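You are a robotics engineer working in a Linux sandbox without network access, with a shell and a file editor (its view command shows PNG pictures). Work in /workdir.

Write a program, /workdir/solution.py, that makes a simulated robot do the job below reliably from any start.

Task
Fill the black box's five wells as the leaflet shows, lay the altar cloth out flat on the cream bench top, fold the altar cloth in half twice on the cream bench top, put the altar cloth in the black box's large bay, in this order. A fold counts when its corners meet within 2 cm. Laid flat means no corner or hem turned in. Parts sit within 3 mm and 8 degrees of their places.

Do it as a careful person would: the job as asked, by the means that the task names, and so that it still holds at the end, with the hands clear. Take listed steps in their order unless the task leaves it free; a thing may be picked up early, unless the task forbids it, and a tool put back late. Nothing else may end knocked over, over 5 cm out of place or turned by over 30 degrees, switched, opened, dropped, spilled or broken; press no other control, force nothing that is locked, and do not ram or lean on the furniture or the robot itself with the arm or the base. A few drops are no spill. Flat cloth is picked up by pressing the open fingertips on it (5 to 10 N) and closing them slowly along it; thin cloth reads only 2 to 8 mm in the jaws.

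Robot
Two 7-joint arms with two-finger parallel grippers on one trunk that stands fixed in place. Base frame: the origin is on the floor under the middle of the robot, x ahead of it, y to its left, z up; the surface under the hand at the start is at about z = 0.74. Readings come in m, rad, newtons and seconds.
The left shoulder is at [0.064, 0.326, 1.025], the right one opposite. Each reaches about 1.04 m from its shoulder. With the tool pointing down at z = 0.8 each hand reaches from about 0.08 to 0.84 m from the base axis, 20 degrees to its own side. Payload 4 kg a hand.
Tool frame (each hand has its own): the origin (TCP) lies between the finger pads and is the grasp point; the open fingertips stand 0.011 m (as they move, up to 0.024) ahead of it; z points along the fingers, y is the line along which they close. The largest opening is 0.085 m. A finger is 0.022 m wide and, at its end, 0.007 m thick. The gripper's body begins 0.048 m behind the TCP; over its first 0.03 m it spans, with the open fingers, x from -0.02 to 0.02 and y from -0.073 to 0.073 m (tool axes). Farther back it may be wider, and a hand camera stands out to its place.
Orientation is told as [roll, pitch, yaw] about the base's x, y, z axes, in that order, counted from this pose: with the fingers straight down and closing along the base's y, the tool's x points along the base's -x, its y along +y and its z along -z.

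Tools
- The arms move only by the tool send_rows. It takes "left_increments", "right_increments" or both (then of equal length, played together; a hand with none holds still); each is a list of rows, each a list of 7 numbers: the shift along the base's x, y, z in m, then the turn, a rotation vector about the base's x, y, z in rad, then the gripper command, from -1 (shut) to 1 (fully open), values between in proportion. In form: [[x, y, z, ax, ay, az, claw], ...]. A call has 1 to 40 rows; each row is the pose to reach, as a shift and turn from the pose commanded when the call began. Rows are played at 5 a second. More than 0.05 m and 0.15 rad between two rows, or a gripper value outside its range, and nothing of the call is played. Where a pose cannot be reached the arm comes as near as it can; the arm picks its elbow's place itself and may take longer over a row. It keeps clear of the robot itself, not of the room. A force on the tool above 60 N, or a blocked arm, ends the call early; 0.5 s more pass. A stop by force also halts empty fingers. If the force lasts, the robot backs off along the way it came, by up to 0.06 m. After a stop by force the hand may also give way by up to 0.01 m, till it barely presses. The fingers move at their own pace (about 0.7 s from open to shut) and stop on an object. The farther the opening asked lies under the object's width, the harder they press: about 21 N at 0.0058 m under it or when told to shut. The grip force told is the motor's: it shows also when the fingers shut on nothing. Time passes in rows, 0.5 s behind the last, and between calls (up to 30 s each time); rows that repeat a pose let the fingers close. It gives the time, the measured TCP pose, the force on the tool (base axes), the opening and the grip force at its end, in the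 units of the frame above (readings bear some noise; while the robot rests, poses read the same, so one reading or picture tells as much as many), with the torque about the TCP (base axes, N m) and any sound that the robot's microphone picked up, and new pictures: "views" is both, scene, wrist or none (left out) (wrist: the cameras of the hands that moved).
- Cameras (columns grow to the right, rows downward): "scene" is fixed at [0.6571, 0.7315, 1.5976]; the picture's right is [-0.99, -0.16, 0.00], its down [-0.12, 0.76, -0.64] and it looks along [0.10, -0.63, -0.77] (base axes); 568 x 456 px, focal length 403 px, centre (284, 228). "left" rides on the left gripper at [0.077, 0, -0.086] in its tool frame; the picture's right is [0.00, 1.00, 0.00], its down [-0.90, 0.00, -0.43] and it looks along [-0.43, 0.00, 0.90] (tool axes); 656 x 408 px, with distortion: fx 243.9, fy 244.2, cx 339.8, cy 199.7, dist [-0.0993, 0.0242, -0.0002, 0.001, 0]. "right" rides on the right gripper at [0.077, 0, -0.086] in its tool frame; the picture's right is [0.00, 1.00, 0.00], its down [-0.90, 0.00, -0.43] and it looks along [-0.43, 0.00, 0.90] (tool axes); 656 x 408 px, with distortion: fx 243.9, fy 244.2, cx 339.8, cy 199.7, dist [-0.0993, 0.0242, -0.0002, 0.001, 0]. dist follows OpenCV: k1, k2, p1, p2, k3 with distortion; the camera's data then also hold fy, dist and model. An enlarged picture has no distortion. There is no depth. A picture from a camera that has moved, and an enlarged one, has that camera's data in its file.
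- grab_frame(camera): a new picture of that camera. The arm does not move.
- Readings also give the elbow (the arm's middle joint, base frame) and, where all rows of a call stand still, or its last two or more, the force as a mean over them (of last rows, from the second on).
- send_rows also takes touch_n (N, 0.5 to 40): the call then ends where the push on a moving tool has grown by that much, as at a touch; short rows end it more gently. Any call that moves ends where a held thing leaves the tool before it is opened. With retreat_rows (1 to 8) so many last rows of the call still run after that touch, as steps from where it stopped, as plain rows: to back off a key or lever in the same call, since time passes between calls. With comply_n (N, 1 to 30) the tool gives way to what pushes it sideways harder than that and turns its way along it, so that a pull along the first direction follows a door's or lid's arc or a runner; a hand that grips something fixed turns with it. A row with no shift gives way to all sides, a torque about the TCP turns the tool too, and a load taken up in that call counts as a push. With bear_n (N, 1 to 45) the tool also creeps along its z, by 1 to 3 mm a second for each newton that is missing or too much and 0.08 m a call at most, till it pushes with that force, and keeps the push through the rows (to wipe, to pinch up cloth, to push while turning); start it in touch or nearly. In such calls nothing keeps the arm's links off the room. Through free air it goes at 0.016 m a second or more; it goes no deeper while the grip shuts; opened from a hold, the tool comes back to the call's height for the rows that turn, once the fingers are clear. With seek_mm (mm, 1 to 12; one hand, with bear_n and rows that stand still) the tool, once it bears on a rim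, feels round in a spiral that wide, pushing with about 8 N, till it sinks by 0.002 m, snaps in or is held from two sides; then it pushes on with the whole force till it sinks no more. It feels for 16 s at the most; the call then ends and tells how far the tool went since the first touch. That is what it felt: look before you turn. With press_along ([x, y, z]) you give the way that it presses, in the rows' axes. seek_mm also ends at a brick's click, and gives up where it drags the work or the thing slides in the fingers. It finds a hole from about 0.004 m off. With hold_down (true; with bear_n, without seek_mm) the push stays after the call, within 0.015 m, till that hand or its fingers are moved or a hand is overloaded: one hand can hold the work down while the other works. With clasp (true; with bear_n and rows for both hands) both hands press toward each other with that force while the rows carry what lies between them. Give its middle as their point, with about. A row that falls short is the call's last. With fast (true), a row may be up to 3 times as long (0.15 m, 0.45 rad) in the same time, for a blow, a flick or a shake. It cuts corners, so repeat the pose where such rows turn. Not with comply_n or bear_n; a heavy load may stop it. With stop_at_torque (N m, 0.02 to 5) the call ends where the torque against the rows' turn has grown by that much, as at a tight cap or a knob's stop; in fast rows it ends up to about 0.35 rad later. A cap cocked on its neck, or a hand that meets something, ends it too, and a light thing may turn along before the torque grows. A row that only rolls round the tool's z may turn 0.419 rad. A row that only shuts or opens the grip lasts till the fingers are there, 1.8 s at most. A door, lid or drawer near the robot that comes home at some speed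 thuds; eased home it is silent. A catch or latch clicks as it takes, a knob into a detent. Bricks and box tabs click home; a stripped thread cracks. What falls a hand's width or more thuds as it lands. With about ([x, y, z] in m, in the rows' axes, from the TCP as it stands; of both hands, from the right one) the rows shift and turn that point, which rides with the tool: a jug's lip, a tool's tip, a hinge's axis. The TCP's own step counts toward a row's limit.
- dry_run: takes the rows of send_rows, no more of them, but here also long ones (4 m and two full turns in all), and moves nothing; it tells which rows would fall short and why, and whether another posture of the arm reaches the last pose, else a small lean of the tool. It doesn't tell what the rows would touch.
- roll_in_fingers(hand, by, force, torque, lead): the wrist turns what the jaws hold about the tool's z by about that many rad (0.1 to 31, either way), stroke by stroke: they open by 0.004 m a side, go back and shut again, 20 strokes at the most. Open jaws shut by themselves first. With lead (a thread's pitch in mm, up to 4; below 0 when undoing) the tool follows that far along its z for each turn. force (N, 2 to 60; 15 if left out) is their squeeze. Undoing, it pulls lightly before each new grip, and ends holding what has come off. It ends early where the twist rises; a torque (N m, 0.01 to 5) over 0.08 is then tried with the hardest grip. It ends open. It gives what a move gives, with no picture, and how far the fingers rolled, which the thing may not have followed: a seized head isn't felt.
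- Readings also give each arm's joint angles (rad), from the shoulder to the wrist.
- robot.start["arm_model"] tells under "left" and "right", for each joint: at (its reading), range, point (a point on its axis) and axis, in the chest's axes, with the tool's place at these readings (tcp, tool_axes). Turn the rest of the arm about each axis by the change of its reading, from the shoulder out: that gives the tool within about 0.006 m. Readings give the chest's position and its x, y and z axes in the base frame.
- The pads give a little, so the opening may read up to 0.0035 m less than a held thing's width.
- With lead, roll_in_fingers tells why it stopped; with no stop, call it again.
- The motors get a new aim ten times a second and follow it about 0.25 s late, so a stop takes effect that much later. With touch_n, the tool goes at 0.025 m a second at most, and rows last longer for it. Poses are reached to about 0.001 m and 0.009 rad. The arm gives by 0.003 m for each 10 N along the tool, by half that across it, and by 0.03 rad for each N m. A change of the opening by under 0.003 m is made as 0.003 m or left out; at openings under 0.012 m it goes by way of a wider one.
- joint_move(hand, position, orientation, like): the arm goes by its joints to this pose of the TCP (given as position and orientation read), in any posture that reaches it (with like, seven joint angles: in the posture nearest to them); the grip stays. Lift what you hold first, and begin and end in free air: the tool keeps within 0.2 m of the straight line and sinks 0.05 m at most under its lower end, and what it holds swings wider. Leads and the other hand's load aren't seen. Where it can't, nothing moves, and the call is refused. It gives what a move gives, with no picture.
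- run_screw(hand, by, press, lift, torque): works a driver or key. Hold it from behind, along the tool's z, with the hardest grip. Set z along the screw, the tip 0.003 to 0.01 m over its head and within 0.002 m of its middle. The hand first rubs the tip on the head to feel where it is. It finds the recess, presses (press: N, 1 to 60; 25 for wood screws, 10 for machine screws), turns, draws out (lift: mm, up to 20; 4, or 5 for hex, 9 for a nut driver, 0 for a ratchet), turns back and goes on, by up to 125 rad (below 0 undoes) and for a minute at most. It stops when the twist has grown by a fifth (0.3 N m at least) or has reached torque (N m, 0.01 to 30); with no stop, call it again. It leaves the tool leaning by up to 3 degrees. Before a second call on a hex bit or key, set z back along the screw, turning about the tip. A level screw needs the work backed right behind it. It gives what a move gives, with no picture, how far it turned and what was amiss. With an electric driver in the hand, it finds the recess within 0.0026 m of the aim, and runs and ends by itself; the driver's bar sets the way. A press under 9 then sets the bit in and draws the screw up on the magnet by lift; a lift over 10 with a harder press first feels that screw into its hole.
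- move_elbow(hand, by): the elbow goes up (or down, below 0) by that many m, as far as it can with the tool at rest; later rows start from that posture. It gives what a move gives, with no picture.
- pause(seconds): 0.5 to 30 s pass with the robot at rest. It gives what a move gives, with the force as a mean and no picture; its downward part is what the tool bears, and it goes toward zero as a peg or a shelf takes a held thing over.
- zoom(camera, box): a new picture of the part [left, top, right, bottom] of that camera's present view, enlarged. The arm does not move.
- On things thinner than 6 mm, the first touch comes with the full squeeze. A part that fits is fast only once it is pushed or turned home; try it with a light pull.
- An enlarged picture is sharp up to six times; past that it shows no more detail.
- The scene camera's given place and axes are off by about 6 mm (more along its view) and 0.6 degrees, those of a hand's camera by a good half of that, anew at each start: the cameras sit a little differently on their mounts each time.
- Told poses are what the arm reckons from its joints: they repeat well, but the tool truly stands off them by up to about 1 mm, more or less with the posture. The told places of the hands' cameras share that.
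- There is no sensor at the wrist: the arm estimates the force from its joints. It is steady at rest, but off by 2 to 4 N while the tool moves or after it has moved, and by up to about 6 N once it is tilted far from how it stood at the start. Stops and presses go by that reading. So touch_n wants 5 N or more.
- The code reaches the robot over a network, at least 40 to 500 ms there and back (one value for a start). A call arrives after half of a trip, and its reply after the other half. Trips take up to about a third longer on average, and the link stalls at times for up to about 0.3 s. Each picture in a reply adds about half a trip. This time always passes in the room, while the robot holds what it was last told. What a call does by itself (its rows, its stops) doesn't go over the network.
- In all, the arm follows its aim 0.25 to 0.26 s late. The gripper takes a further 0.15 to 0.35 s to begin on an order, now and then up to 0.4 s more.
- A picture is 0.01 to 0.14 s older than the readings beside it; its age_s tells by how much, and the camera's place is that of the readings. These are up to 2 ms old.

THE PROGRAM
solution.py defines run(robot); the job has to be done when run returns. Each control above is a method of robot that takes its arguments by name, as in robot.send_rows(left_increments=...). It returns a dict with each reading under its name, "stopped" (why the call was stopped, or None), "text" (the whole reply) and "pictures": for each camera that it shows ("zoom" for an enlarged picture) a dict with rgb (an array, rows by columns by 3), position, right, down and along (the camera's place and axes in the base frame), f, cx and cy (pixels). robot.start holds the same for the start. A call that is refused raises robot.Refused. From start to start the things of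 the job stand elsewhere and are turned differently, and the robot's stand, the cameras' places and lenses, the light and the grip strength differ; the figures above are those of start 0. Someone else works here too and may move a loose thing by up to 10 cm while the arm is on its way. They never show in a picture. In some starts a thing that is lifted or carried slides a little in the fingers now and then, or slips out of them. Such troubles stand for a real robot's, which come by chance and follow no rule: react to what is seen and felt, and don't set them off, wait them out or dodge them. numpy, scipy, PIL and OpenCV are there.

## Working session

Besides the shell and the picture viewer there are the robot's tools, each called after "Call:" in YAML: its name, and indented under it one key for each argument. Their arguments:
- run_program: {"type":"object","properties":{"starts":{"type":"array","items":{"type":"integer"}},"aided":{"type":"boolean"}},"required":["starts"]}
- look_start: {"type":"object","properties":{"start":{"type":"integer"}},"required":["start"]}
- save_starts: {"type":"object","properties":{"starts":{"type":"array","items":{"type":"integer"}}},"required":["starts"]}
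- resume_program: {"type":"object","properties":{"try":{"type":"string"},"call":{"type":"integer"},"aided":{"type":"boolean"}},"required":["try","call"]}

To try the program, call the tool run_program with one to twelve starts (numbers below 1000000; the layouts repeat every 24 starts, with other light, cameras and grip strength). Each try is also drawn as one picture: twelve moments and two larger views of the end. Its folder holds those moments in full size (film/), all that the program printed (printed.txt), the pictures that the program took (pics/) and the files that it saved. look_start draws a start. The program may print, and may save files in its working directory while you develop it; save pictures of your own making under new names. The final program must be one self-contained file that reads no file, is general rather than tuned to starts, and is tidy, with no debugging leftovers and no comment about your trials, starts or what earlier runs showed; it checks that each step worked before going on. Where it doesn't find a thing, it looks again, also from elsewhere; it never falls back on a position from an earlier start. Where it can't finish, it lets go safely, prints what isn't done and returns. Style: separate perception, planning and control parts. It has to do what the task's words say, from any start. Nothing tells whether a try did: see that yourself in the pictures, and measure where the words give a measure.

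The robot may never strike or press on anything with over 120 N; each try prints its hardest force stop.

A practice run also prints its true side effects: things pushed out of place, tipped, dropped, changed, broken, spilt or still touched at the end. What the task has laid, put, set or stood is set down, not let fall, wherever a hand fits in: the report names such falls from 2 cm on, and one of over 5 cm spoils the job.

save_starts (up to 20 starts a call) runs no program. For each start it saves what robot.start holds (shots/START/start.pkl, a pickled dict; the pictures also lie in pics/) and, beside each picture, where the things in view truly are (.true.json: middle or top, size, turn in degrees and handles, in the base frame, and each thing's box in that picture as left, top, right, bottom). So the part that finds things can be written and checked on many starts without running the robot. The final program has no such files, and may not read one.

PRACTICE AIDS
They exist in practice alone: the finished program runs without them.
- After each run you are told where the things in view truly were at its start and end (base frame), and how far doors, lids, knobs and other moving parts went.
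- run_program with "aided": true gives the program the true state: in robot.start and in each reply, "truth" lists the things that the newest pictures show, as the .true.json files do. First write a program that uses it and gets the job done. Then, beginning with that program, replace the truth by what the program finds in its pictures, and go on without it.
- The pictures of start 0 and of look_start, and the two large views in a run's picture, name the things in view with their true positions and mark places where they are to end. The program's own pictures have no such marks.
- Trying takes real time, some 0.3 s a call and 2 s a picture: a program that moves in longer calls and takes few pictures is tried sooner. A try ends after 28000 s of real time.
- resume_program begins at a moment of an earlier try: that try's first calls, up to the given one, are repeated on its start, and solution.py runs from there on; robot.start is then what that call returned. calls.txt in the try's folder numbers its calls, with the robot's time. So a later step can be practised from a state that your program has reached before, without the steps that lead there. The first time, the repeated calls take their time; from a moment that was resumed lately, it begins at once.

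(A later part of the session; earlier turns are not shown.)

```bash
cd /workdir; mkdir -p tmp dev; cat > dev/sheet.py <<'E'
import pickle, numpy as np, cv2, json
for k in range(4):
    ims=[]
    for s in range(6*k,6*k+6):
        st=pickle.load(open(f'shots/{s}/start.pkl','rb'))
        im=st['pictures']['scene']['rgb'][:,:,::-1].copy()
        cv2.putText(im,str(s),(10,30),0,1,(0,0,255),2)
        ims.append(im)
    cv2.imwrite(f'tmp/sheet{k}.png',np.vstack([np.hstack(ims[:3]),np.hstack(ims[3:])]))
for s in range(24):
    t=json.load(open(f'shots/{s}/pics/000_scene.true.json'))
    st=pickle.load(open(f'shots/{s}/start.pkl','rb'))
    print('==',s, st['pictures']['scene']['position'], st['pictures']['scene']['f'], st['chest position'], st['left_position'], st['right_position'])
    for x in t['things']:
        print('  ',{k:v for k,v in x.items() if k not in('box','corners')})
E
python3 dev/sheet.py > tmp/all.txt; head -c 28000 tmp/all.txt
```

```text
== 0 [0.6571 0.7315 1.5976] 402.6 [0.0001, -0.0002, 1.0249] [0.473, 0.2681, 1.0712] [0.5232, -0.1472, 1.0328]
   {'name': 'altar kit box', 'centre': [0.764, -0.326, 0.757], 'size': [0.266, 0.214, 0.034], 'yaw': -80.0, 'tilt': 0, 'foot_top_z': [0.74, 0.774]}
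   {'name': 'votive candle', 'centre': [0.598, -0.157, 0.769], 'size': [0.032, 0.032, 0.058], 'yaw': -80.0, 'tilt': 0, 'foot_top_z': [0.74, 0.798]}
   {'name': 'moon oil bottle', 'centre': [0.567, -0.052, 0.779], 'size': [0.026, 0.026, 0.078], 'yaw': -102.0, 'tilt': 0, 'foot_top_z': [0.74, 0.818]}
   {'name': 'rose salt jar', 'centre': [0.571, -0.429, 0.771], 'size': [0.03, 0.03, 0.062], 'yaw': -62.0, 'tilt': 0, 'foot_top_z': [0.74, 0.802]}
   {'name': 'jade point', 'centre': [0.527, -0.104, 0.776], 'size': [0.024, 0.028, 0.072], 'yaw': -60.0, 'tilt': 0, 'foot_top_z': [0.74, 0.812]}
   {'name': 'incense tube', 'centre': [0.57, -0.297, 0.772], 'size': [0.026, 0.026, 0.065], 'yaw': -113.0, 'tilt': 0, 'foot_top_z': [0.74, 0.805]}
   {'name': 'altar cloth', 'centre': [0.677, 0.399, 0.761], 'top_z': 0.812, 'own_corners': [[0.578, 0.473, 0.742], [0.596, 0.325, 0.741], [0.648, 0.278, 0.741], [0.799, 0.43, 0.741]], 'lies_open': 0.33}
   {'name': 'cream bench top', 'top': [0.85, 0.1, 0.74], 'size': [0.7, 1.38], 'yaw': 180.0}
   {'name': "black box's large bay", 'top': [0.76, -0.301, 0.744], 'size': [0.204, 0.204], 'yaw': -170.0}
== 1 [ 0.4216 -0.6326  1.6551] 395.0 [-0.0001, -0.0, 1.0249] [0.5078, 0.194, 1.0302] [0.5099, -0.1883, 0.9919]
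   {'name': 'altar kit box', 'centre': [0.777, -0.287, 0.757], 'size': [0.266, 0.214, 0.034], 'yaw': -93.0, 'tilt': 0, 'foot_top_z': [0.74, 0.774]}
   {'name': 'votive candle', 'centre': [0.584, -0.336, 0.769], 'size': [0.032, 0.032, 0.058], 'yaw': -88.0, 'tilt': 0, 'foot_top_z': [0.74, 0.798]}
   {'name': 'moon oil bottle', 'centre': [0.59, -0.274, 0.779], 'size': [0.026, 0.026, 0.078], 'yaw': -99.0, 'tilt': 0, 'foot_top_z': [0.74, 0.818]}
   {'name': 'rose salt jar', 'centre': [0.646, -0.513, 0.771], 'size': [0.03, 0.03, 0.062], 'yaw': -117.0, 'tilt': 0, 'foot_top_z': [0.74, 0.802]}
   {'name': 'jade point', 'centre': [0.601, -0.149, 0.776], 'size': [0.024, 0.028, 0.072], 'yaw': -100.0, 'tilt': 0, 'foot_top_z': [0.74, 0.812]}
   {'name': 'incense tube', 'centre': [0.605, -0.385, 0.772], 'size': [0.026, 0.026, 0.065], 'yaw': -84.0, 'tilt': 0, 'foot_top_z': [0.74, 0.805]}
   {'name': 'altar cloth', 'centre': [0.727, 0.349, 0.761], 'top_z': 0.812, 'own_corners': [[0.628, 0.423, 0.742], [0.646, 0.276, 0.741], [0.698, 0.228, 0.741], [0.849, 0.38, 0.741]], 'lies_open': 0.33}
   {'name': 'cream bench top', 'top': [0.9, 0.05, 0.74], 'size': [0.7, 1.38], 'yaw': -180.0}
   {'name': "black box's large bay", 'top': [0.778, -0.261, 0.744], 'size': [0.204, 0.204], 'yaw': 177.0}
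== 2 [0.4231 0.5189 1.6053] 469.9 [0.0001, -0.0001, 1.0248] [0.4359, 0.1465, 1.0909] [0.4872, -0.2412, 1.0698]
   {'name': 'altar kit box', 'centre': [0.755, -0.391, 0.757], 'size': [0.266, 0.214, 0.034], 'yaw': -94.0, 'tilt': 0, 'foot_top_z': [0.74, 0.774]}
   {'name': 'votive candle', 'centre': [0.599, -0.431, 0.769], 'size': [0.032, 0.032, 0.058], 'yaw': -86.0, 'tilt': 0, 'foot_top_z': [0.74, 0.798]}
   {'name': 'moon oil bottle', 'centre': [0.596, -0.214, 0.779], 'size': [0.026, 0.026, 0.078], 'yaw': -100.0, 'tilt': 0, 'foot_top_z': [0.74, 0.818]}
   {'name': 'rose salt jar', 'centre': [0.687, -0.594, 0.771], 'size': [0.03, 0.03, 0.062], 'yaw': -80.0, 'tilt': 0, 'foot_top_z': [0.74, 0.802]}
   {'name': 'jade point', 'centre': [0.576, -0.368, 0.776], 'size': [0.024, 0.028, 0.072], 'yaw': -62.0, 'tilt': 0, 'foot_top_z': [0.74, 0.812]}
   {'name': 'incense tube', 'centre': [0.633, -0.563, 0.772], 'size': [0.026, 0.026, 0.065], 'yaw': -98.0, 'tilt': 0, 'foot_top_z': [0.74, 0.805]}
   {'name': 'altar cloth', 'centre': [0.727, 0.249, 0.761], 'top_z': 0.812, 'own_corners': [[0.628, 0.323, 0.742], [0.646, 0.175, 0.741], [0.698, 0.128, 0.741], [0.849, 0.28, 0.741]], 'lies_open': 0.33}
   {'name': 'cream bench top', 'top': [0.9, -0.05, 0.74], 'size': [0.7, 1.38], 'yaw': 180.0}
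   {'name': "black box's large bay", 'top': [0.757, -0.365, 0.744], 'size': [0.204, 0.204], 'yaw': 176.0}
== 3 [ 0.4465 -0.99    1.4381] 543.3 [-0.0001, -0.0001, 1.0249] [0.516, 0.1701, 1.0135] [0.3033, -0.577, 1.075]
   {'name': 'altar kit box', 'centre': [0.769, -0.378, 0.757], 'size': [0.266, 0.214, 0.034], 'yaw': -93.0, 'tilt': 0, 'foot_top_z': [0.74, 0.774]}
   {'name': 'votive candle', 'centre': [0.592, -0.322, 0.769], 'size': [0.032, 0.032, 0.058], 'yaw': -90.0, 'tilt': 0, 'foot_top_z': [0.74, 0.798]}
   {'name': 'moon oil bottle', 'centre': [0.654, -0.118, 0.779], 'size': [0.026, 0.026, 0.078], 'yaw': -130.0, 'tilt': 0, 'foot_top_z': [0.74, 0.818]}
   {'name': 'rose salt jar', 'centre': [0.582, -0.438, 0.771], 'size': [0.03, 0.03, 0.062], 'yaw': -107.0, 'tilt': 0, 'foot_top_z': [0.74, 0.802]}
   {'name': 'jade point', 'centre': [0.616, -0.261, 0.776], 'size': [0.024, 0.028, 0.072], 'yaw': -88.0, 'tilt': 0, 'foot_top_z': [0.74, 0.812]}
   {'name': 'incense tube', 'centre': [0.617, -0.381, 0.772], 'size': [0.026, 0.026, 0.065], 'yaw': -115.0, 'tilt': 0, 'foot_top_z': [0.74, 0.805]}
   {'name': 'altar cloth', 'centre': [0.727, 0.349, 0.761], 'top_z': 0.812, 'own_corners': [[0.628, 0.423, 0.742], [0.646, 0.276, 0.741], [0.698, 0.228, 0.741], [0.849, 0.38, 0.741]], 'lies_open': 0.33}
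   {'name': 'cream bench top', 'top': [0.9, 0.05, 0.74], 'size': [0.7, 1.38], 'yaw': -180.0}
   {'name': "black box's large bay", 'top': [0.77, -0.352, 0.744], 'size': [0.204, 0.204], 'yaw': 177.0}
== 4 [ 0.4432 -0.6531  1.6703] 394.8 [-0.0, -0.0001, 1.0248] [0.5114, 0.1832, 1.0211] [0.513, -0.1795, 1.0047]
   {'name': 'altar kit box', 'centre': [0.754, -0.323, 0.757], 'size': [0.266, 0.214, 0.034], 'yaw': -93.0, 'tilt': 0, 'foot_top_z': [0.74, 0.774]}
   {'name': 'votive candle', 'centre': [0.581, -0.311, 0.769], 'size': [0.032, 0.032, 0.058], 'yaw': -86.0, 'tilt': 0, 'foot_top_z': [0.74, 0.798]}
   {'name': 'moon oil bottle', 'centre': [0.592, -0.182, 0.779], 'size': [0.026, 0.026, 0.078], 'yaw': -70.0, 'tilt': 0, 'foot_top_z': [0.74, 0.818]}
   {'name': 'rose salt jar', 'centre': [0.673, -0.526, 0.771], 'size': [0.03, 0.03, 0.062], 'yaw': -83.0, 'tilt': 0, 'foot_top_z': [0.74, 0.802]}
   {'name': 'jade point', 'centre': [0.59, -0.255, 0.776], 'size': [0.024, 0.028, 0.072], 'yaw': -79.0, 'tilt': 0, 'foot_top_z': [0.74, 0.812]}
   {'name': 'incense tube', 'centre': [0.59, -0.41, 0.772], 'size': [0.026, 0.026, 0.065], 'yaw': -97.0, 'tilt': 0, 'foot_top_z': [0.74, 0.805]}
   {'name': 'altar cloth', 'centre': [0.727, 0.349, 0.761], 'top_z': 0.812, 'own_corners': [[0.628, 0.423, 0.742], [0.646, 0.276, 0.741], [0.698, 0.228, 0.741], [0.849, 0.38, 0.741]], 'lies_open': 0.33}
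   {'name': 'cream bench top', 'top': [0.9, 0.05, 0.74], 'size': [0.7, 1.38], 'yaw': -180.0}
   {'name': "black box's large bay", 'top': [0.756, -0.297, 0.744], 'size': [0.204, 0.204], 'yaw': 177.0}
== 5 [ 0.3133 -0.5632  1.6408] 424.5 [-0.0002, 0.0, 1.0248] [0.5209, 0.1544, 1.0069] [0.4279, -0.1679, 1.0856]
   {'name': 'altar kit box', 'centre': [0.763, -0.372, 0.757], 'size': [0.266, 0.214, 0.034], 'yaw': -102.0, 'tilt': 0, 'foot_top_z': [0.74, 0.774]}
   {'name': 'votive candle', 'centre': [0.594, -0.269, 0.769], 'size': [0.032, 0.032, 0.058], 'yaw': -68.0, 'tilt': 0, 'foot_top_z': [0.74, 0.798]}
   {'name': 'moon oil bottle', 'centre': [0.598, -0.162, 0.779], 'size': [0.026, 0.026, 0.078], 'yaw': -111.0, 'tilt': 0, 'foot_top_z': [0.74, 0.818]}
   {'name': 'rose salt jar', 'centre': [0.58, -0.491, 0.771], 'size': [0.03, 0.03, 0.062], 'yaw': -81.0, 'tilt': 0, 'foot_top_z': [0.74, 0.802]}
   {'name': 'jade point', 'centre': [0.66, -0.161, 0.776], 'size': [0.024, 0.028, 0.072], 'yaw': -80.0, 'tilt': 0, 'foot_top_z': [0.74, 0.812]}
   {'name': 'incense tube', 'centre': [0.576, -0.41, 0.772], 'size': [0.026, 0.026, 0.065], 'yaw': -79.0, 'tilt': 0, 'foot_top_z': [0.74, 0.805]}
   {'name': 'altar cloth', 'centre': [0.727, 0.349, 0.761], 'top_z': 0.812, 'own_corners': [[0.628, 0.423, 0.742], [0.646, 0.276, 0.741], [0.698, 0.228, 0.741], [0.849, 0.38, 0.741]], 'lies_open': 0.33}
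   {'name': 'cream bench top', 'top': [0.9, 0.05, 0.74], 'size': [0.7, 1.38], 'yaw': -180.0}
   {'name': "black box's large bay", 'top': [0.768, -0.346, 0.744], 'size': [0.204, 0.204], 'yaw': 168.0}
== 6 [-0.0901  0.7932  2.1686] 626.4 [-0.0002, 0.0, 1.0248] [0.5146, 0.1742, 1.0418] [0.4858, -0.2434, 1.0297]
   {'name': 'altar kit box', 'centre': [0.712, -0.288, 0.757], 'size': [0.266, 0.214, 0.034], 'yaw': -88.0, 'tilt': 0, 'foot_top_z': [0.74, 0.774]}
   {'name': 'votive candle', 'centre': [0.562, -0.375, 0.769], 'size': [0.032, 0.032, 0.058], 'yaw': -106.0, 'tilt': 0, 'foot_top_z': [0.74, 0.798]}
   {'name': 'moon oil bottle', 'centre': [0.551, -0.239, 0.779], 'size': [0.026, 0.026, 0.078], 'yaw': -92.0, 'tilt': 0, 'foot_top_z': [0.74, 0.818]}
   {'name': 'rose salt jar', 'centre': [0.648, -0.486, 0.771], 'size': [0.03, 0.03, 0.062], 'yaw': -102.0, 'tilt': 0, 'foot_top_z': [0.74, 0.802]}
   {'name': 'jade point', 'centre': [0.563, -0.318, 0.776], 'size': [0.024, 0.028, 0.072], 'yaw': -70.0, 'tilt': 0, 'foot_top_z': [0.74, 0.812]}
   {'name': 'incense tube', 'centre': [0.564, -0.457, 0.772], 'size': [0.026, 0.026, 0.065], 'yaw': -86.0, 'tilt': 0, 'foot_top_z': [0.74, 0.805]}
   {'name': 'altar cloth', 'centre': [0.677, 0.299, 0.761], 'top_z': 0.812, 'own_corners': [[0.578, 0.373, 0.742], [0.596, 0.226, 0.741], [0.648, 0.178, 0.741], [0.799, 0.33, 0.741]], 'lies_open': 0.33}
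   {'name': 'cream bench top', 'top': [0.85, 0.0, 0.74], 'size': [0.7, 1.38], 'yaw': -180.0}
   {'name': "black box's large bay", 'top': [0.711, -0.262, 0.744], 'size': [0.204, 0.204], 'yaw': -178.0}
== 7 [0.5859 1.1579 1.5545] 626.4 [0.0, 0.0001, 1.0248] [0.498, 0.217, 1.0607] [0.4933, -0.2288, 1.0521]
   {'name': 'altar kit box', 'centre': [0.761, -0.365, 0.757], 'size': [0.266, 0.214, 0.034], 'yaw': -92.0, 'tilt': 0, 'foot_top_z': [0.74, 0.774]}
   {'name': 'votive candle', 'centre': [0.606, -0.236, 0.769], 'size': [0.032, 0.032, 0.058], 'yaw': -114.0, 'tilt': 0, 'foot_top_z': [0.74, 0.798]}
   {'name': 'moon oil bottle', 'centre': [0.603, -0.174, 0.779], 'size': [0.026, 0.026, 0.078], 'yaw': -65.0, 'tilt': 0, 'foot_top_z': [0.74, 0.818]}
   {'name': 'rose salt jar', 'centre': [0.603, -0.451, 0.771], 'size': [0.03, 0.03, 0.062], 'yaw': -118.0, 'tilt': 0, 'foot_top_z': [0.74, 0.802]}
   {'name': 'jade point', 'centre': [0.657, -0.18, 0.776], 'size': [0.024, 0.028, 0.072], 'yaw': -36.0, 'tilt': 0, 'foot_top_z': [0.74, 0.812]}
   {'name': 'incense tube', 'centre': [0.592, -0.319, 0.772], 'size': [0.026, 0.026, 0.065], 'yaw': -56.0, 'tilt': 0, 'foot_top_z': [0.74, 0.805]}
   {'name': 'altar cloth', 'centre': [0.727, 0.349, 0.761], 'top_z': 0.812, 'own_corners': [[0.628, 0.423, 0.742], [0.646, 0.275, 0.741], [0.698, 0.228, 0.741], [0.849, 0.38, 0.741]], 'lies_open': 0.33}
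   {'name': 'cream bench top', 'top': [0.9, 0.05, 0.74], 'size': [0.7, 1.38], 'yaw': 180.0}
   {'name': "black box's large bay", 'top': [0.762, -0.339, 0.744], 'size': [0.204, 0.204], 'yaw': 178.0}
== 8 [0.2623 0.705  1.5029] 456.7 [-0.0, 0.0001, 1.0246] [0.432, 0.1567, 1.092] [0.5203, -0.1566, 1.0263]
   {'name': 'altar kit box', 'centre': [0.735, -0.328, 0.757], 'size': [0.266, 0.214, 0.034], 'yaw': -110.0, 'tilt': 0, 'foot_top_z': [0.74, 0.774]}
   {'name': 'votive candle', 'centre': [0.531, -0.289, 0.769], 'size': [0.032, 0.032, 0.058], 'yaw': -89.0, 'tilt': 0, 'foot_top_z': [0.74, 0.798]}
   {'name': 'moon oil bottle', 'centre': [0.663, -0.066, 0.779], 'size': [0.026, 0.026, 0.078], 'yaw': -89.0, 'tilt': 0, 'foot_top_z': [0.74, 0.818]}
   {'name': 'rose salt jar', 'centre': [0.534, -0.389, 0.771], 'size': [0.03, 0.03, 0.062], 'yaw': -90.0, 'tilt': 0, 'foot_top_z': [0.74, 0.802]}
   {'name': 'jade point', 'centre': [0.549, -0.215, 0.776], 'size': [0.024, 0.028, 0.072], 'yaw': -67.0, 'tilt': 0, 'foot_top_z': [0.74, 0.812]}
   {'name': 'incense tube', 'centre': [0.543, -0.345, 0.772], 'size': [0.026, 0.026, 0.065], 'yaw': -92.0, 'tilt': 0, 'foot_top_z': [0.74, 0.805]}
   {'name': 'altar cloth', 'centre': [0.677, 0.399, 0.761], 'top_z': 0.812, 'own_corners': [[0.578, 0.473, 0.742], [0.596, 0.325, 0.741], [0.648, 0.278, 0.741], [0.799, 0.43, 0.741]], 'lies_open': 0.33}
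   {'name': 'cream bench top', 'top': [0.85, 0.1, 0.74], 'size': [0.7, 1.38], 'yaw': 180.0}
   {'name': "black box's large bay", 'top': [0.743, -0.303, 0.744], 'size': [0.204, 0.204], 'yaw': 160.0}
== 9 [0.3107 0.5931 1.5452] 550.1 [-0.0001, 0.0, 1.0249] [0.5189, 0.1618, 1.0376] [0.4824, -0.2513, 1.025]
   {'name': 'altar kit box', 'centre': [0.701, -0.363, 0.757], 'size': [0.266, 0.214, 0.034], 'yaw': -89.0, 'tilt': 0, 'foot_top_z': [0.74, 0.774]}
   {'name': 'votive candle', 'centre': [0.539, -0.362, 0.769], 'size': [0.032, 0.032, 0.058], 'yaw': -97.0, 'tilt': 0, 'foot_top_z': [0.74, 0.798]}
   {'name': 'moon oil bottle', 'centre': [0.569, -0.167, 0.779], 'size': [0.026, 0.026, 0.078], 'yaw': -83.0, 'tilt': 0, 'foot_top_z': [0.74, 0.818]}
   {'name': 'rose salt jar', 'centre': [0.67, -0.577, 0.771], 'size': [0.03, 0.03, 0.062], 'yaw': -113.0, 'tilt': 0, 'foot_top_z': [0.74, 0.802]}
   {'name': 'jade point', 'centre': [0.536, -0.31, 0.776], 'size': [0.024, 0.028, 0.072], 'yaw': -61.0, 'tilt': 0, 'foot_top_z': [0.74, 0.812]}
   {'name': 'incense tube', 'centre': [0.542, -0.476, 0.772], 'size': [0.026, 0.026, 0.065], 'yaw': -73.0, 'tilt': 0, 'foot_top_z': [0.74, 0.805]}
   {'name': 'altar cloth', 'centre': [0.677, 0.299, 0.761], 'top_z': 0.812, 'own_corners': [[0.578, 0.373, 0.742], [0.596, 0.225, 0.741], [0.648, 0.178, 0.741], [0.799, 0.33, 0.741]], 'lies_open': 0.33}
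   {'name': 'cream bench top', 'top': [0.85, 0.0, 0.74], 'size': [0.7, 1.38], 'yaw': 180.0}
   {'name': "black box's large bay", 'top': [0.701, -0.337, 0.744], 'size': [0.204, 0.204], 'yaw': -179.0}
== 10 [ 0.5059 -0.6258  1.6982] 385.3 [-0.0001, -0.0, 1.0247] [0.4831, 0.249, 1.0665] [0.4197, -0.188, 1.0834]
   {'name': 'altar kit box', 'centre': [0.746, -0.335, 0.757], 'size': [0.266, 0.214, 0.034], 'yaw': -88.0, 'tilt': 0, 'foot_top_z': [0.74, 0.774]}
   {'name': 'votive candle', 'centre': [0.596, -0.269, 0.769], 'size': [0.032, 0.032, 0.058], 'yaw': -90.0, 'tilt': 0, 'foot_top_z': [0.74, 0.798]}
   {'name': 'moon oil bottle', 'centre': [0.611, -0.131, 0.779], 'size': [0.026, 0.026, 0.078], 'yaw': -124.0, 'tilt': 0, 'foot_top_z': [0.74, 0.818]}
   {'name': 'rose salt jar', 'centre': [0.709, -0.552, 0.771], 'size': [0.03, 0.03, 0.062], 'yaw': -118.0, 'tilt': 0, 'foot_top_z': [0.74, 0.802]}
   {'name': 'jade point', 'centre': [0.716, -0.137, 0.776], 'size': [0.024, 0.028, 0.072], 'yaw': -77.0, 'tilt': 0, 'foot_top_z': [0.74, 0.812]}
   {'name': 'incense tube', 'centre': [0.576, -0.345, 0.772], 'size': [0.026, 0.026, 0.065], 'yaw': -81.0, 'tilt': 0, 'foot_top_z': [0.74, 0.805]}
   {'name': 'altar cloth', 'centre': [0.727, 0.349, 0.761], 'top_z': 0.812, 'own_corners': [[0.628, 0.423, 0.742], [0.646, 0.276, 0.741], [0.698, 0.228, 0.741], [0.849, 0.38, 0.741]], 'lies_open': 0.33}
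   {'name': 'cream bench top', 'top': [0.9, 0.05, 0.74], 'size': [0.7, 1.38], 'yaw': -180.0}
   {'name': "black box's large bay", 'top': [0.744, -0.309, 0.744], 'size': [0.204, 0.204], 'yaw': -178.0}
== 11 [ 0.463  -0.9505  1.4058] 451.3 [0.0001, 0.0001, 1.0246] [0.5295, 0.123, 0.9993] [0.4997, -0.2131, 1.0141]
   {'name': 'altar kit box', 'centre': [0.762, -0.319, 0.757], 'size': [0.266, 0.214, 0.034], 'yaw': -83.0, 'tilt': 0, 'foot_top_z': [0.74, 0.774]}
   {'name': 'votive candle', 'centre': [0.548, -0.337, 0.769], 'size': [0.032, 0.032, 0.058], 'yaw': -104.0, 'tilt': 0, 'foot_top_z': [0.74, 0.798]}
   {'name': 'moon oil bottle', 'centre': [0.566, -0.14, 0.779], 'size': [0.026, 0.026, 0.078], 'yaw': -123.0, 'tilt': 0, 'foot_top_z': [0.74, 0.818]}
   {'name': 'rose salt jar', 'centre': [0.679, -0.601, 0.771], 'size': [0.03, 0.03, 0.062], 'yaw': -96.0, 'tilt': 0, 'foot_top_z': [0.74, 0.802]}
   {'name': 'jade point', 'centre': [0.598, -0.425, 0.776], 'size': [0.024, 0.028, 0.072], 'yaw': -93.0, 'tilt': 0, 'foot_top_z': [0.74, 0.812]}
   {'name': 'incense tube', 'centre': [0.544, -0.468, 0.772], 'size': [0.026, 0.026, 0.065], 'yaw': -76.0, 'tilt': 0, 'foot_top_z': [0.74, 0.805]}
   {'name': 'altar cloth', 'centre': [0.677, 0.299, 0.761], 'top_z': 0.812, 'own_corners': [[0.578, 0.373, 0.742], [0.596, 0.225, 0.741], [0.648, 0.178, 0.741], [0.799, 0.33, 0.741]], 'lies_open': 0.33}
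   {'name': 'cream bench top', 'top': [0.85, 0.0, 0.74], 'size': [0.7, 1.38], 'yaw': 180.0}
   {'name': "black box's large bay", 'top': [0.76, -0.293, 0.744], 'size': [0.204, 0.204], 'yaw': -173.0}
== 12 [0.5902 0.5425 1.6472] 403.8 [-0.0002, 0.0, 1.0248] [0.4446, 0.1155, 1.054] [0.4761, -0.2622, 1.0428]
   {'name': 'altar kit box', 'centre': [0.708, -0.308, 0.757], 'size': [0.266, 0.214, 0.034], 'yaw': -96.0, 'tilt': 0, 'foot_top_z': [0.74, 0.774]}
   {'name': 'votive candle', 'centre': [0.548, -0.38, 0.769], 'size': [0.032, 0.032, 0.058], 'yaw': -100.0, 'tilt': 0, 'foot_top_z': [0.74, 0.798]}
   {'name': 'moon oil bottle', 'centre': [0.54, -0.161, 0.779], 'size': [0.026, 0.026, 0.078], 'yaw': -94.0, 'tilt': 0, 'foot_top_z': [0.74, 0.818]}
   {'name': 'rose salt jar', 'centre': [0.545, -0.505, 0.771], 'size': [0.03, 0.03, 0.062], 'yaw': -97.0, 'tilt': 0, 'foot_top_z': [0.74, 0.802]}
   {'name': 'jade point', 'centre': [0.548, -0.328, 0.776], 'size': [0.024, 0.028, 0.072], 'yaw': -66.0, 'tilt': 0, 'foot_top_z': [0.74, 0.812]}
   {'name': 'incense tube', 'centre': [0.619, -0.515, 0.772], 'size': [0.026, 0.026, 0.065], 'yaw': -119.0, 'tilt': 0, 'foot_top_z': [0.74, 0.805]}
   {'name': 'altar cloth', 'centre': [0.677, 0.299, 0.761], 'top_z': 0.812, 'own_corners': [[0.578, 0.373, 0.742], [0.596, 0.225, 0.741], [0.648, 0.178, 0.741], [0.799, 0.33, 0.741]], 'lies_open': 0.33}
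   {'name': 'cream bench top', 'top': [0.85, 0.0, 0.74], 'size': [0.7, 1.38], 'yaw': 180.0}
   {'name': "black box's large bay", 'top': [0.711, -0.282, 0.744], 'size': [0.204, 0.204], 'yaw': 174.0}
== 13 [0.4165 0.7714 1.4049] 575.8 [0.0001, -0.0, 1.0248] [0.4264, 0.1709, 1.0828] [0.4579, -0.2924, 1.0394]
   {'name': 'altar kit box', 'centre': [0.752, -0.389, 0.757], 'size': [0.266, 0.214, 0.034], 'yaw': -93.0, 'tilt': 0, 'foot_top_z': [0.74, 0.774]}
   {'name': 'votive candle', 'centre': [0.594, -0.416, 0.769], 'size': [0.032, 0.032, 0.058], 'yaw': -94.0, 'tilt': 0, 'foot_top_z': [0.74, 0.798]}
   {'name': 'moon oil bottle', 'centre': [0.585, -0.331, 0.779], 'size': [0.026, 0.026, 0.078], 'yaw': -83.0, 'tilt': 0, 'foot_top_z': [0.74, 0.818]}
   {'name': 'rose salt jar', 'centre': [0.548, -0.54, 0.771], 'size': [0.03, 0.03, 0.062], 'yaw': -105.0, 'tilt': 0, 'foot_top_z': [0.74, 0.802]}
   {'name': 'jade point', 'centre': [0.651, -0.203, 0.776], 'size': [0.024, 0.028, 0.072], 'yaw': -63.0, 'tilt': 0, 'foot_top_z': [0.74, 0.812]}
   {'name': 'incense tube', 'centre': [0.542, -0.44, 0.772], 'size': [0.026, 0.026, 0.065], 'yaw': -104.0, 'tilt': 0, 'foot_top_z': [0.74, 0.805]}
   {'name': 'altar cloth', 'centre': [0.677, 0.299, 0.761], 'top_z': 0.812, 'own_corners': [[0.578, 0.373, 0.742], [0.596, 0.225, 0.741], [0.648, 0.178, 0.741], [0.799, 0.33, 0.741]], 'lies_open': 0.33}
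   {'name': 'cream bench top', 'top': [0.85, 0.0, 0.74], 'size': [0.7, 1.38], 'yaw': 180.0}
   {'name': "black box's large bay", 'top': [0.753, -0.363, 0.744], 'size': [0.204, 0.204], 'yaw': 177.0}
== 14 [ 0.0999 -0.4669  1.7393] 612.8 [0.0001, -0.0001, 1.0249] [0.5056, 0.1996, 1.0487] [0.3171, -0.5646, 1.0591]
   {'name': 'altar kit box', 'centre': [0.767, -0.223, 0.757], 'size': [0.266, 0.214, 0.034], 'yaw': -98.0, 'tilt': 0, 'foot_top_z': [0.74, 0.774]}
   {'name': 'votive candle', 'centre': [0.586, -0.327, 0.769], 'size': [0.032, 0.032, 0.058], 'yaw': -82.0, 'tilt': 0, 'foot_top_z': [0.74, 0.798]}
   {'name': 'moon oil bottle', 'centre': [0.587, -0.146, 0.779], 'size': [0.026, 0.026, 0.078], 'yaw': -82.0, 'tilt': 0, 'foot_top_z': [0.74, 0.818]}
   {'name': 'rose salt jar', 'centre': [0.693, -0.415, 0.771], 'size': [0.03, 0.03, 0.062], 'yaw': -111.0, 'tilt': 0, 'foot_top_z': [0.74, 0.802]}
   {'name': 'jade point', 'centre': [0.6, -0.27, 0.776], 'size': [0.024, 0.028, 0.072], 'yaw': -71.0, 'tilt': 0, 'foot_top_z': [0.74, 0.812]}
   {'name': 'incense tube', 'centre': [0.718, -0.508, 0.772], 'size': [0.026, 0.026, 0.065], 'yaw': -73.0, 'tilt': 0, 'foot_top_z': [0.74, 0.805]}
   {'name': 'altar cloth', 'centre': [0.727, 0.349, 0.761], 'top_z': 0.812, 'own_corners': [[0.628, 0.423, 0.742], [0.646, 0.276, 0.741], [0.698, 0.228, 0.741], [0.849, 0.38, 0.741]], 'lies_open': 0.33}
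   {'name': 'cream bench top', 'top': [0.9, 0.05, 0.74], 'size': [0.7, 1.38], 'yaw': -180.0}
   {'name': "black box's large bay", 'top': [0.771, -0.197, 0.744], 'size': [0.204, 0.204], 'yaw': 172.0}
== 15 [ 0.4786 -1.1556  1.6393] 597.4 [0.0001, -0.0, 1.025] [0.445, 0.1155, 1.0554] [0.4211, -0.1853, 1.0747]
   {'name': 'altar kit box', 'centre': [0.723, -0.379, 0.757], 'size': [0.266, 0.214, 0.034], 'yaw': -105.0, 'tilt': 0, 'foot_top_z': [0.74, 0.774]}
   {'name': 'votive candle', 'centre': [0.525, -0.353, 0.769], 'size': [0.032, 0.032, 0.058], 'yaw': -93.0, 'tilt': 0, 'foot_top_z': [0.74, 0.798]}
   {'name': 'moon oil bottle', 'centre': [0.534, -0.161, 0.779], 'size': [0.026, 0.026, 0.078], 'yaw': -62.0, 'tilt': 0, 'foot_top_z': [0.74, 0.818]}
   {'name': 'rose salt jar', 'centre': [0.541, -0.54, 0.771], 'size': [0.03, 0.03, 0.062], 'yaw': -121.0, 'tilt': 0, 'foot_top_z': [0.74, 0.802]}
   {'name': 'jade point', 'centre': [0.611, -0.184, 0.776], 'size': [0.024, 0.028, 0.072], 'yaw': -31.0, 'tilt': 0, 'foot_top_z': [0.74, 0.812]}
   {'name': 'incense tube', 'centre': [0.553, -0.416, 0.772], 'size': [0.026, 0.026, 0.065], 'yaw': -95.0, 'tilt': 0, 'foot_top_z': [0.74, 0.805]}
   {'name': 'altar cloth', 'centre': [0.677, 0.299, 0.761], 'top_z': 0.812, 'own_corners': [[0.578, 0.373, 0.742], [0.596, 0.225, 0.741], [0.648, 0.178, 0.741], [0.799, 0.33, 0.741]], 'lies_open': 0.33}
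   {'name': 'cream bench top', 'top': [0.85, 0.0, 0.74], 'size': [0.7, 1.38], 'yaw': 180.0}
   {'name': "black box's large bay", 'top': [0.729, -0.353, 0.744], 'size': [0.204, 0.204], 'yaw': 165.0}
== 16 [0.5163 0.1411 1.6736] 437.8 [-0.0001, 0.0002, 1.0247] [0.3741, -0.0436, 1.0222] [0.0646, -0.8024, 1.0312]
   {'name': 'altar kit box', 'centre': [0.387, -0.71, 0.757], 'size': [0.266, 0.214, 0.034], 'yaw': -116.0, 'tilt': 0, 'foot_top_z': [0.74, 0.774]}
   {'name': 'votive candle', 'centre': [0.175, -0.656, 0.769], 'size': [0.032, 0.032, 0.058], 'yaw': -153.0, 'tilt': 0, 'foot_top_z': [0.74, 0.798]}
   {'name': 'moon oil bottle', 'centre': [0.322, -0.527, 0.779], 'size': [0.026, 0.026, 0.078], 'yaw': -107.0, 'tilt': 0, 'foot_top_z': [0.74, 0.818]}
   {'name': 'rose salt jar', 'centre': [0.191, -0.828, 0.771], 'size': [0.03, 0.03, 0.062], 'yaw': -146.0, 'tilt': 0, 'foot_top_z': [0.74, 0.802]}
   {'name': 'jade point', 'centre': [0.23, -0.593, 0.776], 'size': [0.024, 0.028, 0.072], 'yaw': -116.0, 'tilt': 0, 'foot_top_z': [0.74, 0.812]}
   {'name': 'incense tube', 'centre': [0.154, -0.755, 0.772], 'size': [0.026, 0.026, 0.065], 'yaw': -102.0, 'tilt': 0, 'foot_top_z': [0.74, 0.805]}
   {'name': 'altar cloth', 'centre': [0.761, -0.267, 0.761], 'top_z': 0.812, 'own_corners': [[0.743, -0.145, 0.742], [0.652, -0.262, 0.741], [0.655, -0.333, 0.741], [0.869, -0.331, 0.741]], 'lies_open': 0.33}
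   {'name': 'cream bench top', 'top': [0.672, -0.601, 0.74], 'size': [0.7, 1.38], 'yaw': 135.0}
   {'name': "black box's large bay", 'top': [0.399, -0.687, 0.744], 'size': [0.204, 0.204], 'yaw': 154.0}
== 17 [ 0.518  -0.5833  1.6926] 392.5 [-0.0001, 0.0001, 1.0249] [0.4878, 0.2398, 1.0566] [0.5092, -0.1905, 1.0472]
   {'name': 'altar kit box', 'centre': [0.752, -0.328, 0.757], 'size': [0.266, 0.214, 0.034], 'yaw': -90.0, 'tilt': 0, 'foot_top_z': [0.74, 0.774]}
   {'name': 'votive candle', 'centre': [0.605, -0.308, 0.769], 'size': [0.032, 0.032, 0.058], 'yaw': -76.0, 'tilt': 0, 'foot_top_z': [0.74, 0.798]}
   {'name': 'moon oil bottle', 'centre': [0.596, -0.243, 0.779], 'size': [0.026, 0.026, 0.078], 'yaw': -86.0, 'tilt': 0, 'foot_top_z': [0.74, 0.818]}
   {'name': 'rose salt jar', 'centre': [0.722, -0.507, 0.771], 'size': [0.03, 0.03, 0.062], 'yaw': -51.0, 'tilt': 0, 'foot_top_z': [0.74, 0.802]}
   {'name': 'jade point', 'centre': [0.658, -0.16, 0.776], 'size': [0.024, 0.028, 0.072], 'yaw': -95.0, 'tilt': 0, 'foot_top_z': [0.74, 0.812]}
   {'name': 'incense tube', 'centre': [0.607, -0.438, 0.772], 'size': [0.026, 0.026, 0.065], 'yaw': -78.0, 'tilt': 0, 'foot_top_z': [0.74, 0.805]}
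   {'name': 'altar cloth', 'centre': [0.727, 0.349, 0.761], 'top_z': 0.812, 'own_corners': [[0.628, 0.423, 0.742], [0.646, 0.275, 0.741], [0.698, 0.228, 0.741], [0.849, 0.38, 0.741]], 'lies_open': 0.33}
   {'name': 'cream bench top', 'top': [0.9, 0.05, 0.74], 'size': [0.7, 1.38], 'yaw': 180.0}
   {'name': "black box's large bay", 'top': [0.752, -0.302, 0.744], 'size': [0.204, 0.204], 'yaw': 180.0}
== 18 [ 0.5696 -0.6412  1.6967] 371.9 [-0.0, -0.0001, 1.0248] [0.5149, 0.1763, 1.0386] [0.4815, -0.2511, 1.0732]
   {'name': 'altar kit box', 'centre': [0.697, -0.356, 0.757], 'size': [0.266, 0.214, 0.034], 'yaw': -89.0, 'tilt': 0, 'foot_top_z': [0.74, 0.774]}
   {'name': 'votive candle', 'centre': [0.549, -0.37, 0.769], 'size': [0.032, 0.032, 0.058], 'yaw': -88.0, 'tilt': 0, 'foot_top_z': [0.74, 0.798]}
   {'name': 'moon oil bottle', 'centre': [0.559, -0.249, 0.779], 'size': [0.026, 0.026, 0.078], 'yaw': -94.0, 'tilt': 0, 'foot_top_z': [0.74, 0.818]}
   {'name': 'rose salt jar', 'centre': [0.642, -0.544, 0.771], 'size': [0.03, 0.03, 0.062], 'yaw': -111.0, 'tilt': 0, 'foot_top_z': [0.74, 0.802]}
   {'name': 'jade point', 'centre': [0.553, -0.32, 0.776], 'size': [0.024, 0.028, 0.072], 'yaw': -73.0, 'tilt': 0, 'foot_top_z': [0.74, 0.812]}
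   {'name': 'incense tube', 'centre': [0.53, -0.446, 0.772], 'size': [0.026, 0.026, 0.065], 'yaw': -58.0, 'tilt': 0, 'foot_top_z': [0.74, 0.805]}
   {'name': 'altar cloth', 'centre': [0.677, 0.299, 0.761], 'top_z': 0.812, 'own_corners': [[0.578, 0.373, 0.742], [0.596, 0.225, 0.741], [0.648, 0.178, 0.741], [0.799, 0.33, 0.741]], 'lies_open': 0.33}
   {'name': 'cream bench top', 'top': [0.85, 0.0, 0.74], 'size': [0.7, 1.38], 'yaw': 180.0}
   {'name': "black box's large bay", 'top': [0.697, -0.33, 0.744], 'size': [0.204, 0.204], 'yaw': -179.0}
== 19 [0.6123 0.7296 1.4771] 464.5 [0.0002, -0.0, 1.0248] [0.5162, 0.1691, 0.9936] [0.4948, -0.304, 1.0098]
   {'name': 'altar kit box', 'centre': [0.701, -0.386, 0.757], 'size': [0.266, 0.214, 0.034], 'yaw': -84.0, 'tilt': 0, 'foot_top_z': [0.74, 0.774]}
   {'name': 'votive candle', 'centre': [0.54, -0.383, 0.769], 'size': [0.032, 0.032, 0.058], 'yaw': -107.0, 'tilt': 0, 'foot_top_z': [0.74, 0.798]}
   {'name': 'moon oil bottle', 'centre': [0.603, -0.153, 0.779], 'size': [0.026, 0.026, 0.078], 'yaw': -57.0, 'tilt': 0, 'foot_top_z': [0.74, 0.818]}
   {'name': 'rose salt jar', 'centre': [0.532, -0.523, 0.771], 'size': [0.03, 0.03, 0.062], 'yaw': -93.0, 'tilt': 0, 'foot_top_z': [0.74, 0.802]}
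   {'name': 'jade point', 'centre': [0.549, -0.309, 0.776], 'size': [0.024, 0.028, 0.072], 'yaw': -73.0, 'tilt': 0, 'foot_top_z': [0.74, 0.812]}
   {'name': 'incense tube', 'centre': [0.522, -0.435, 0.772], 'size': [0.026, 0.026, 0.065], 'yaw': -96.0, 'tilt': 0, 'foot_top_z': [0.74, 0.805]}
   {'name': 'altar cloth', 'centre': [0.677, 0.299, 0.761], 'top_z': 0.812, 'own_corners': [[0.578, 0.373, 0.742], [0.596, 0.226, 0.741], [0.648, 0.178, 0.741], [0.799, 0.33, 0.741]], 'lies_open': 0.33}
   {'name': 'cream bench top', 'top': [0.85, 0.0, 0.74], 'size': [0.7, 1.38], 'yaw': -180.0}
   {'name': "black box's large bay", 'top': [0.698, -0.36, 0.744], 'size': [0.204, 0.204], 'yaw': -174.0}
== 20 [ 0.443  -0.9508  1.8113] 552.2 [-0.0002, 0.0002, 1.024
```

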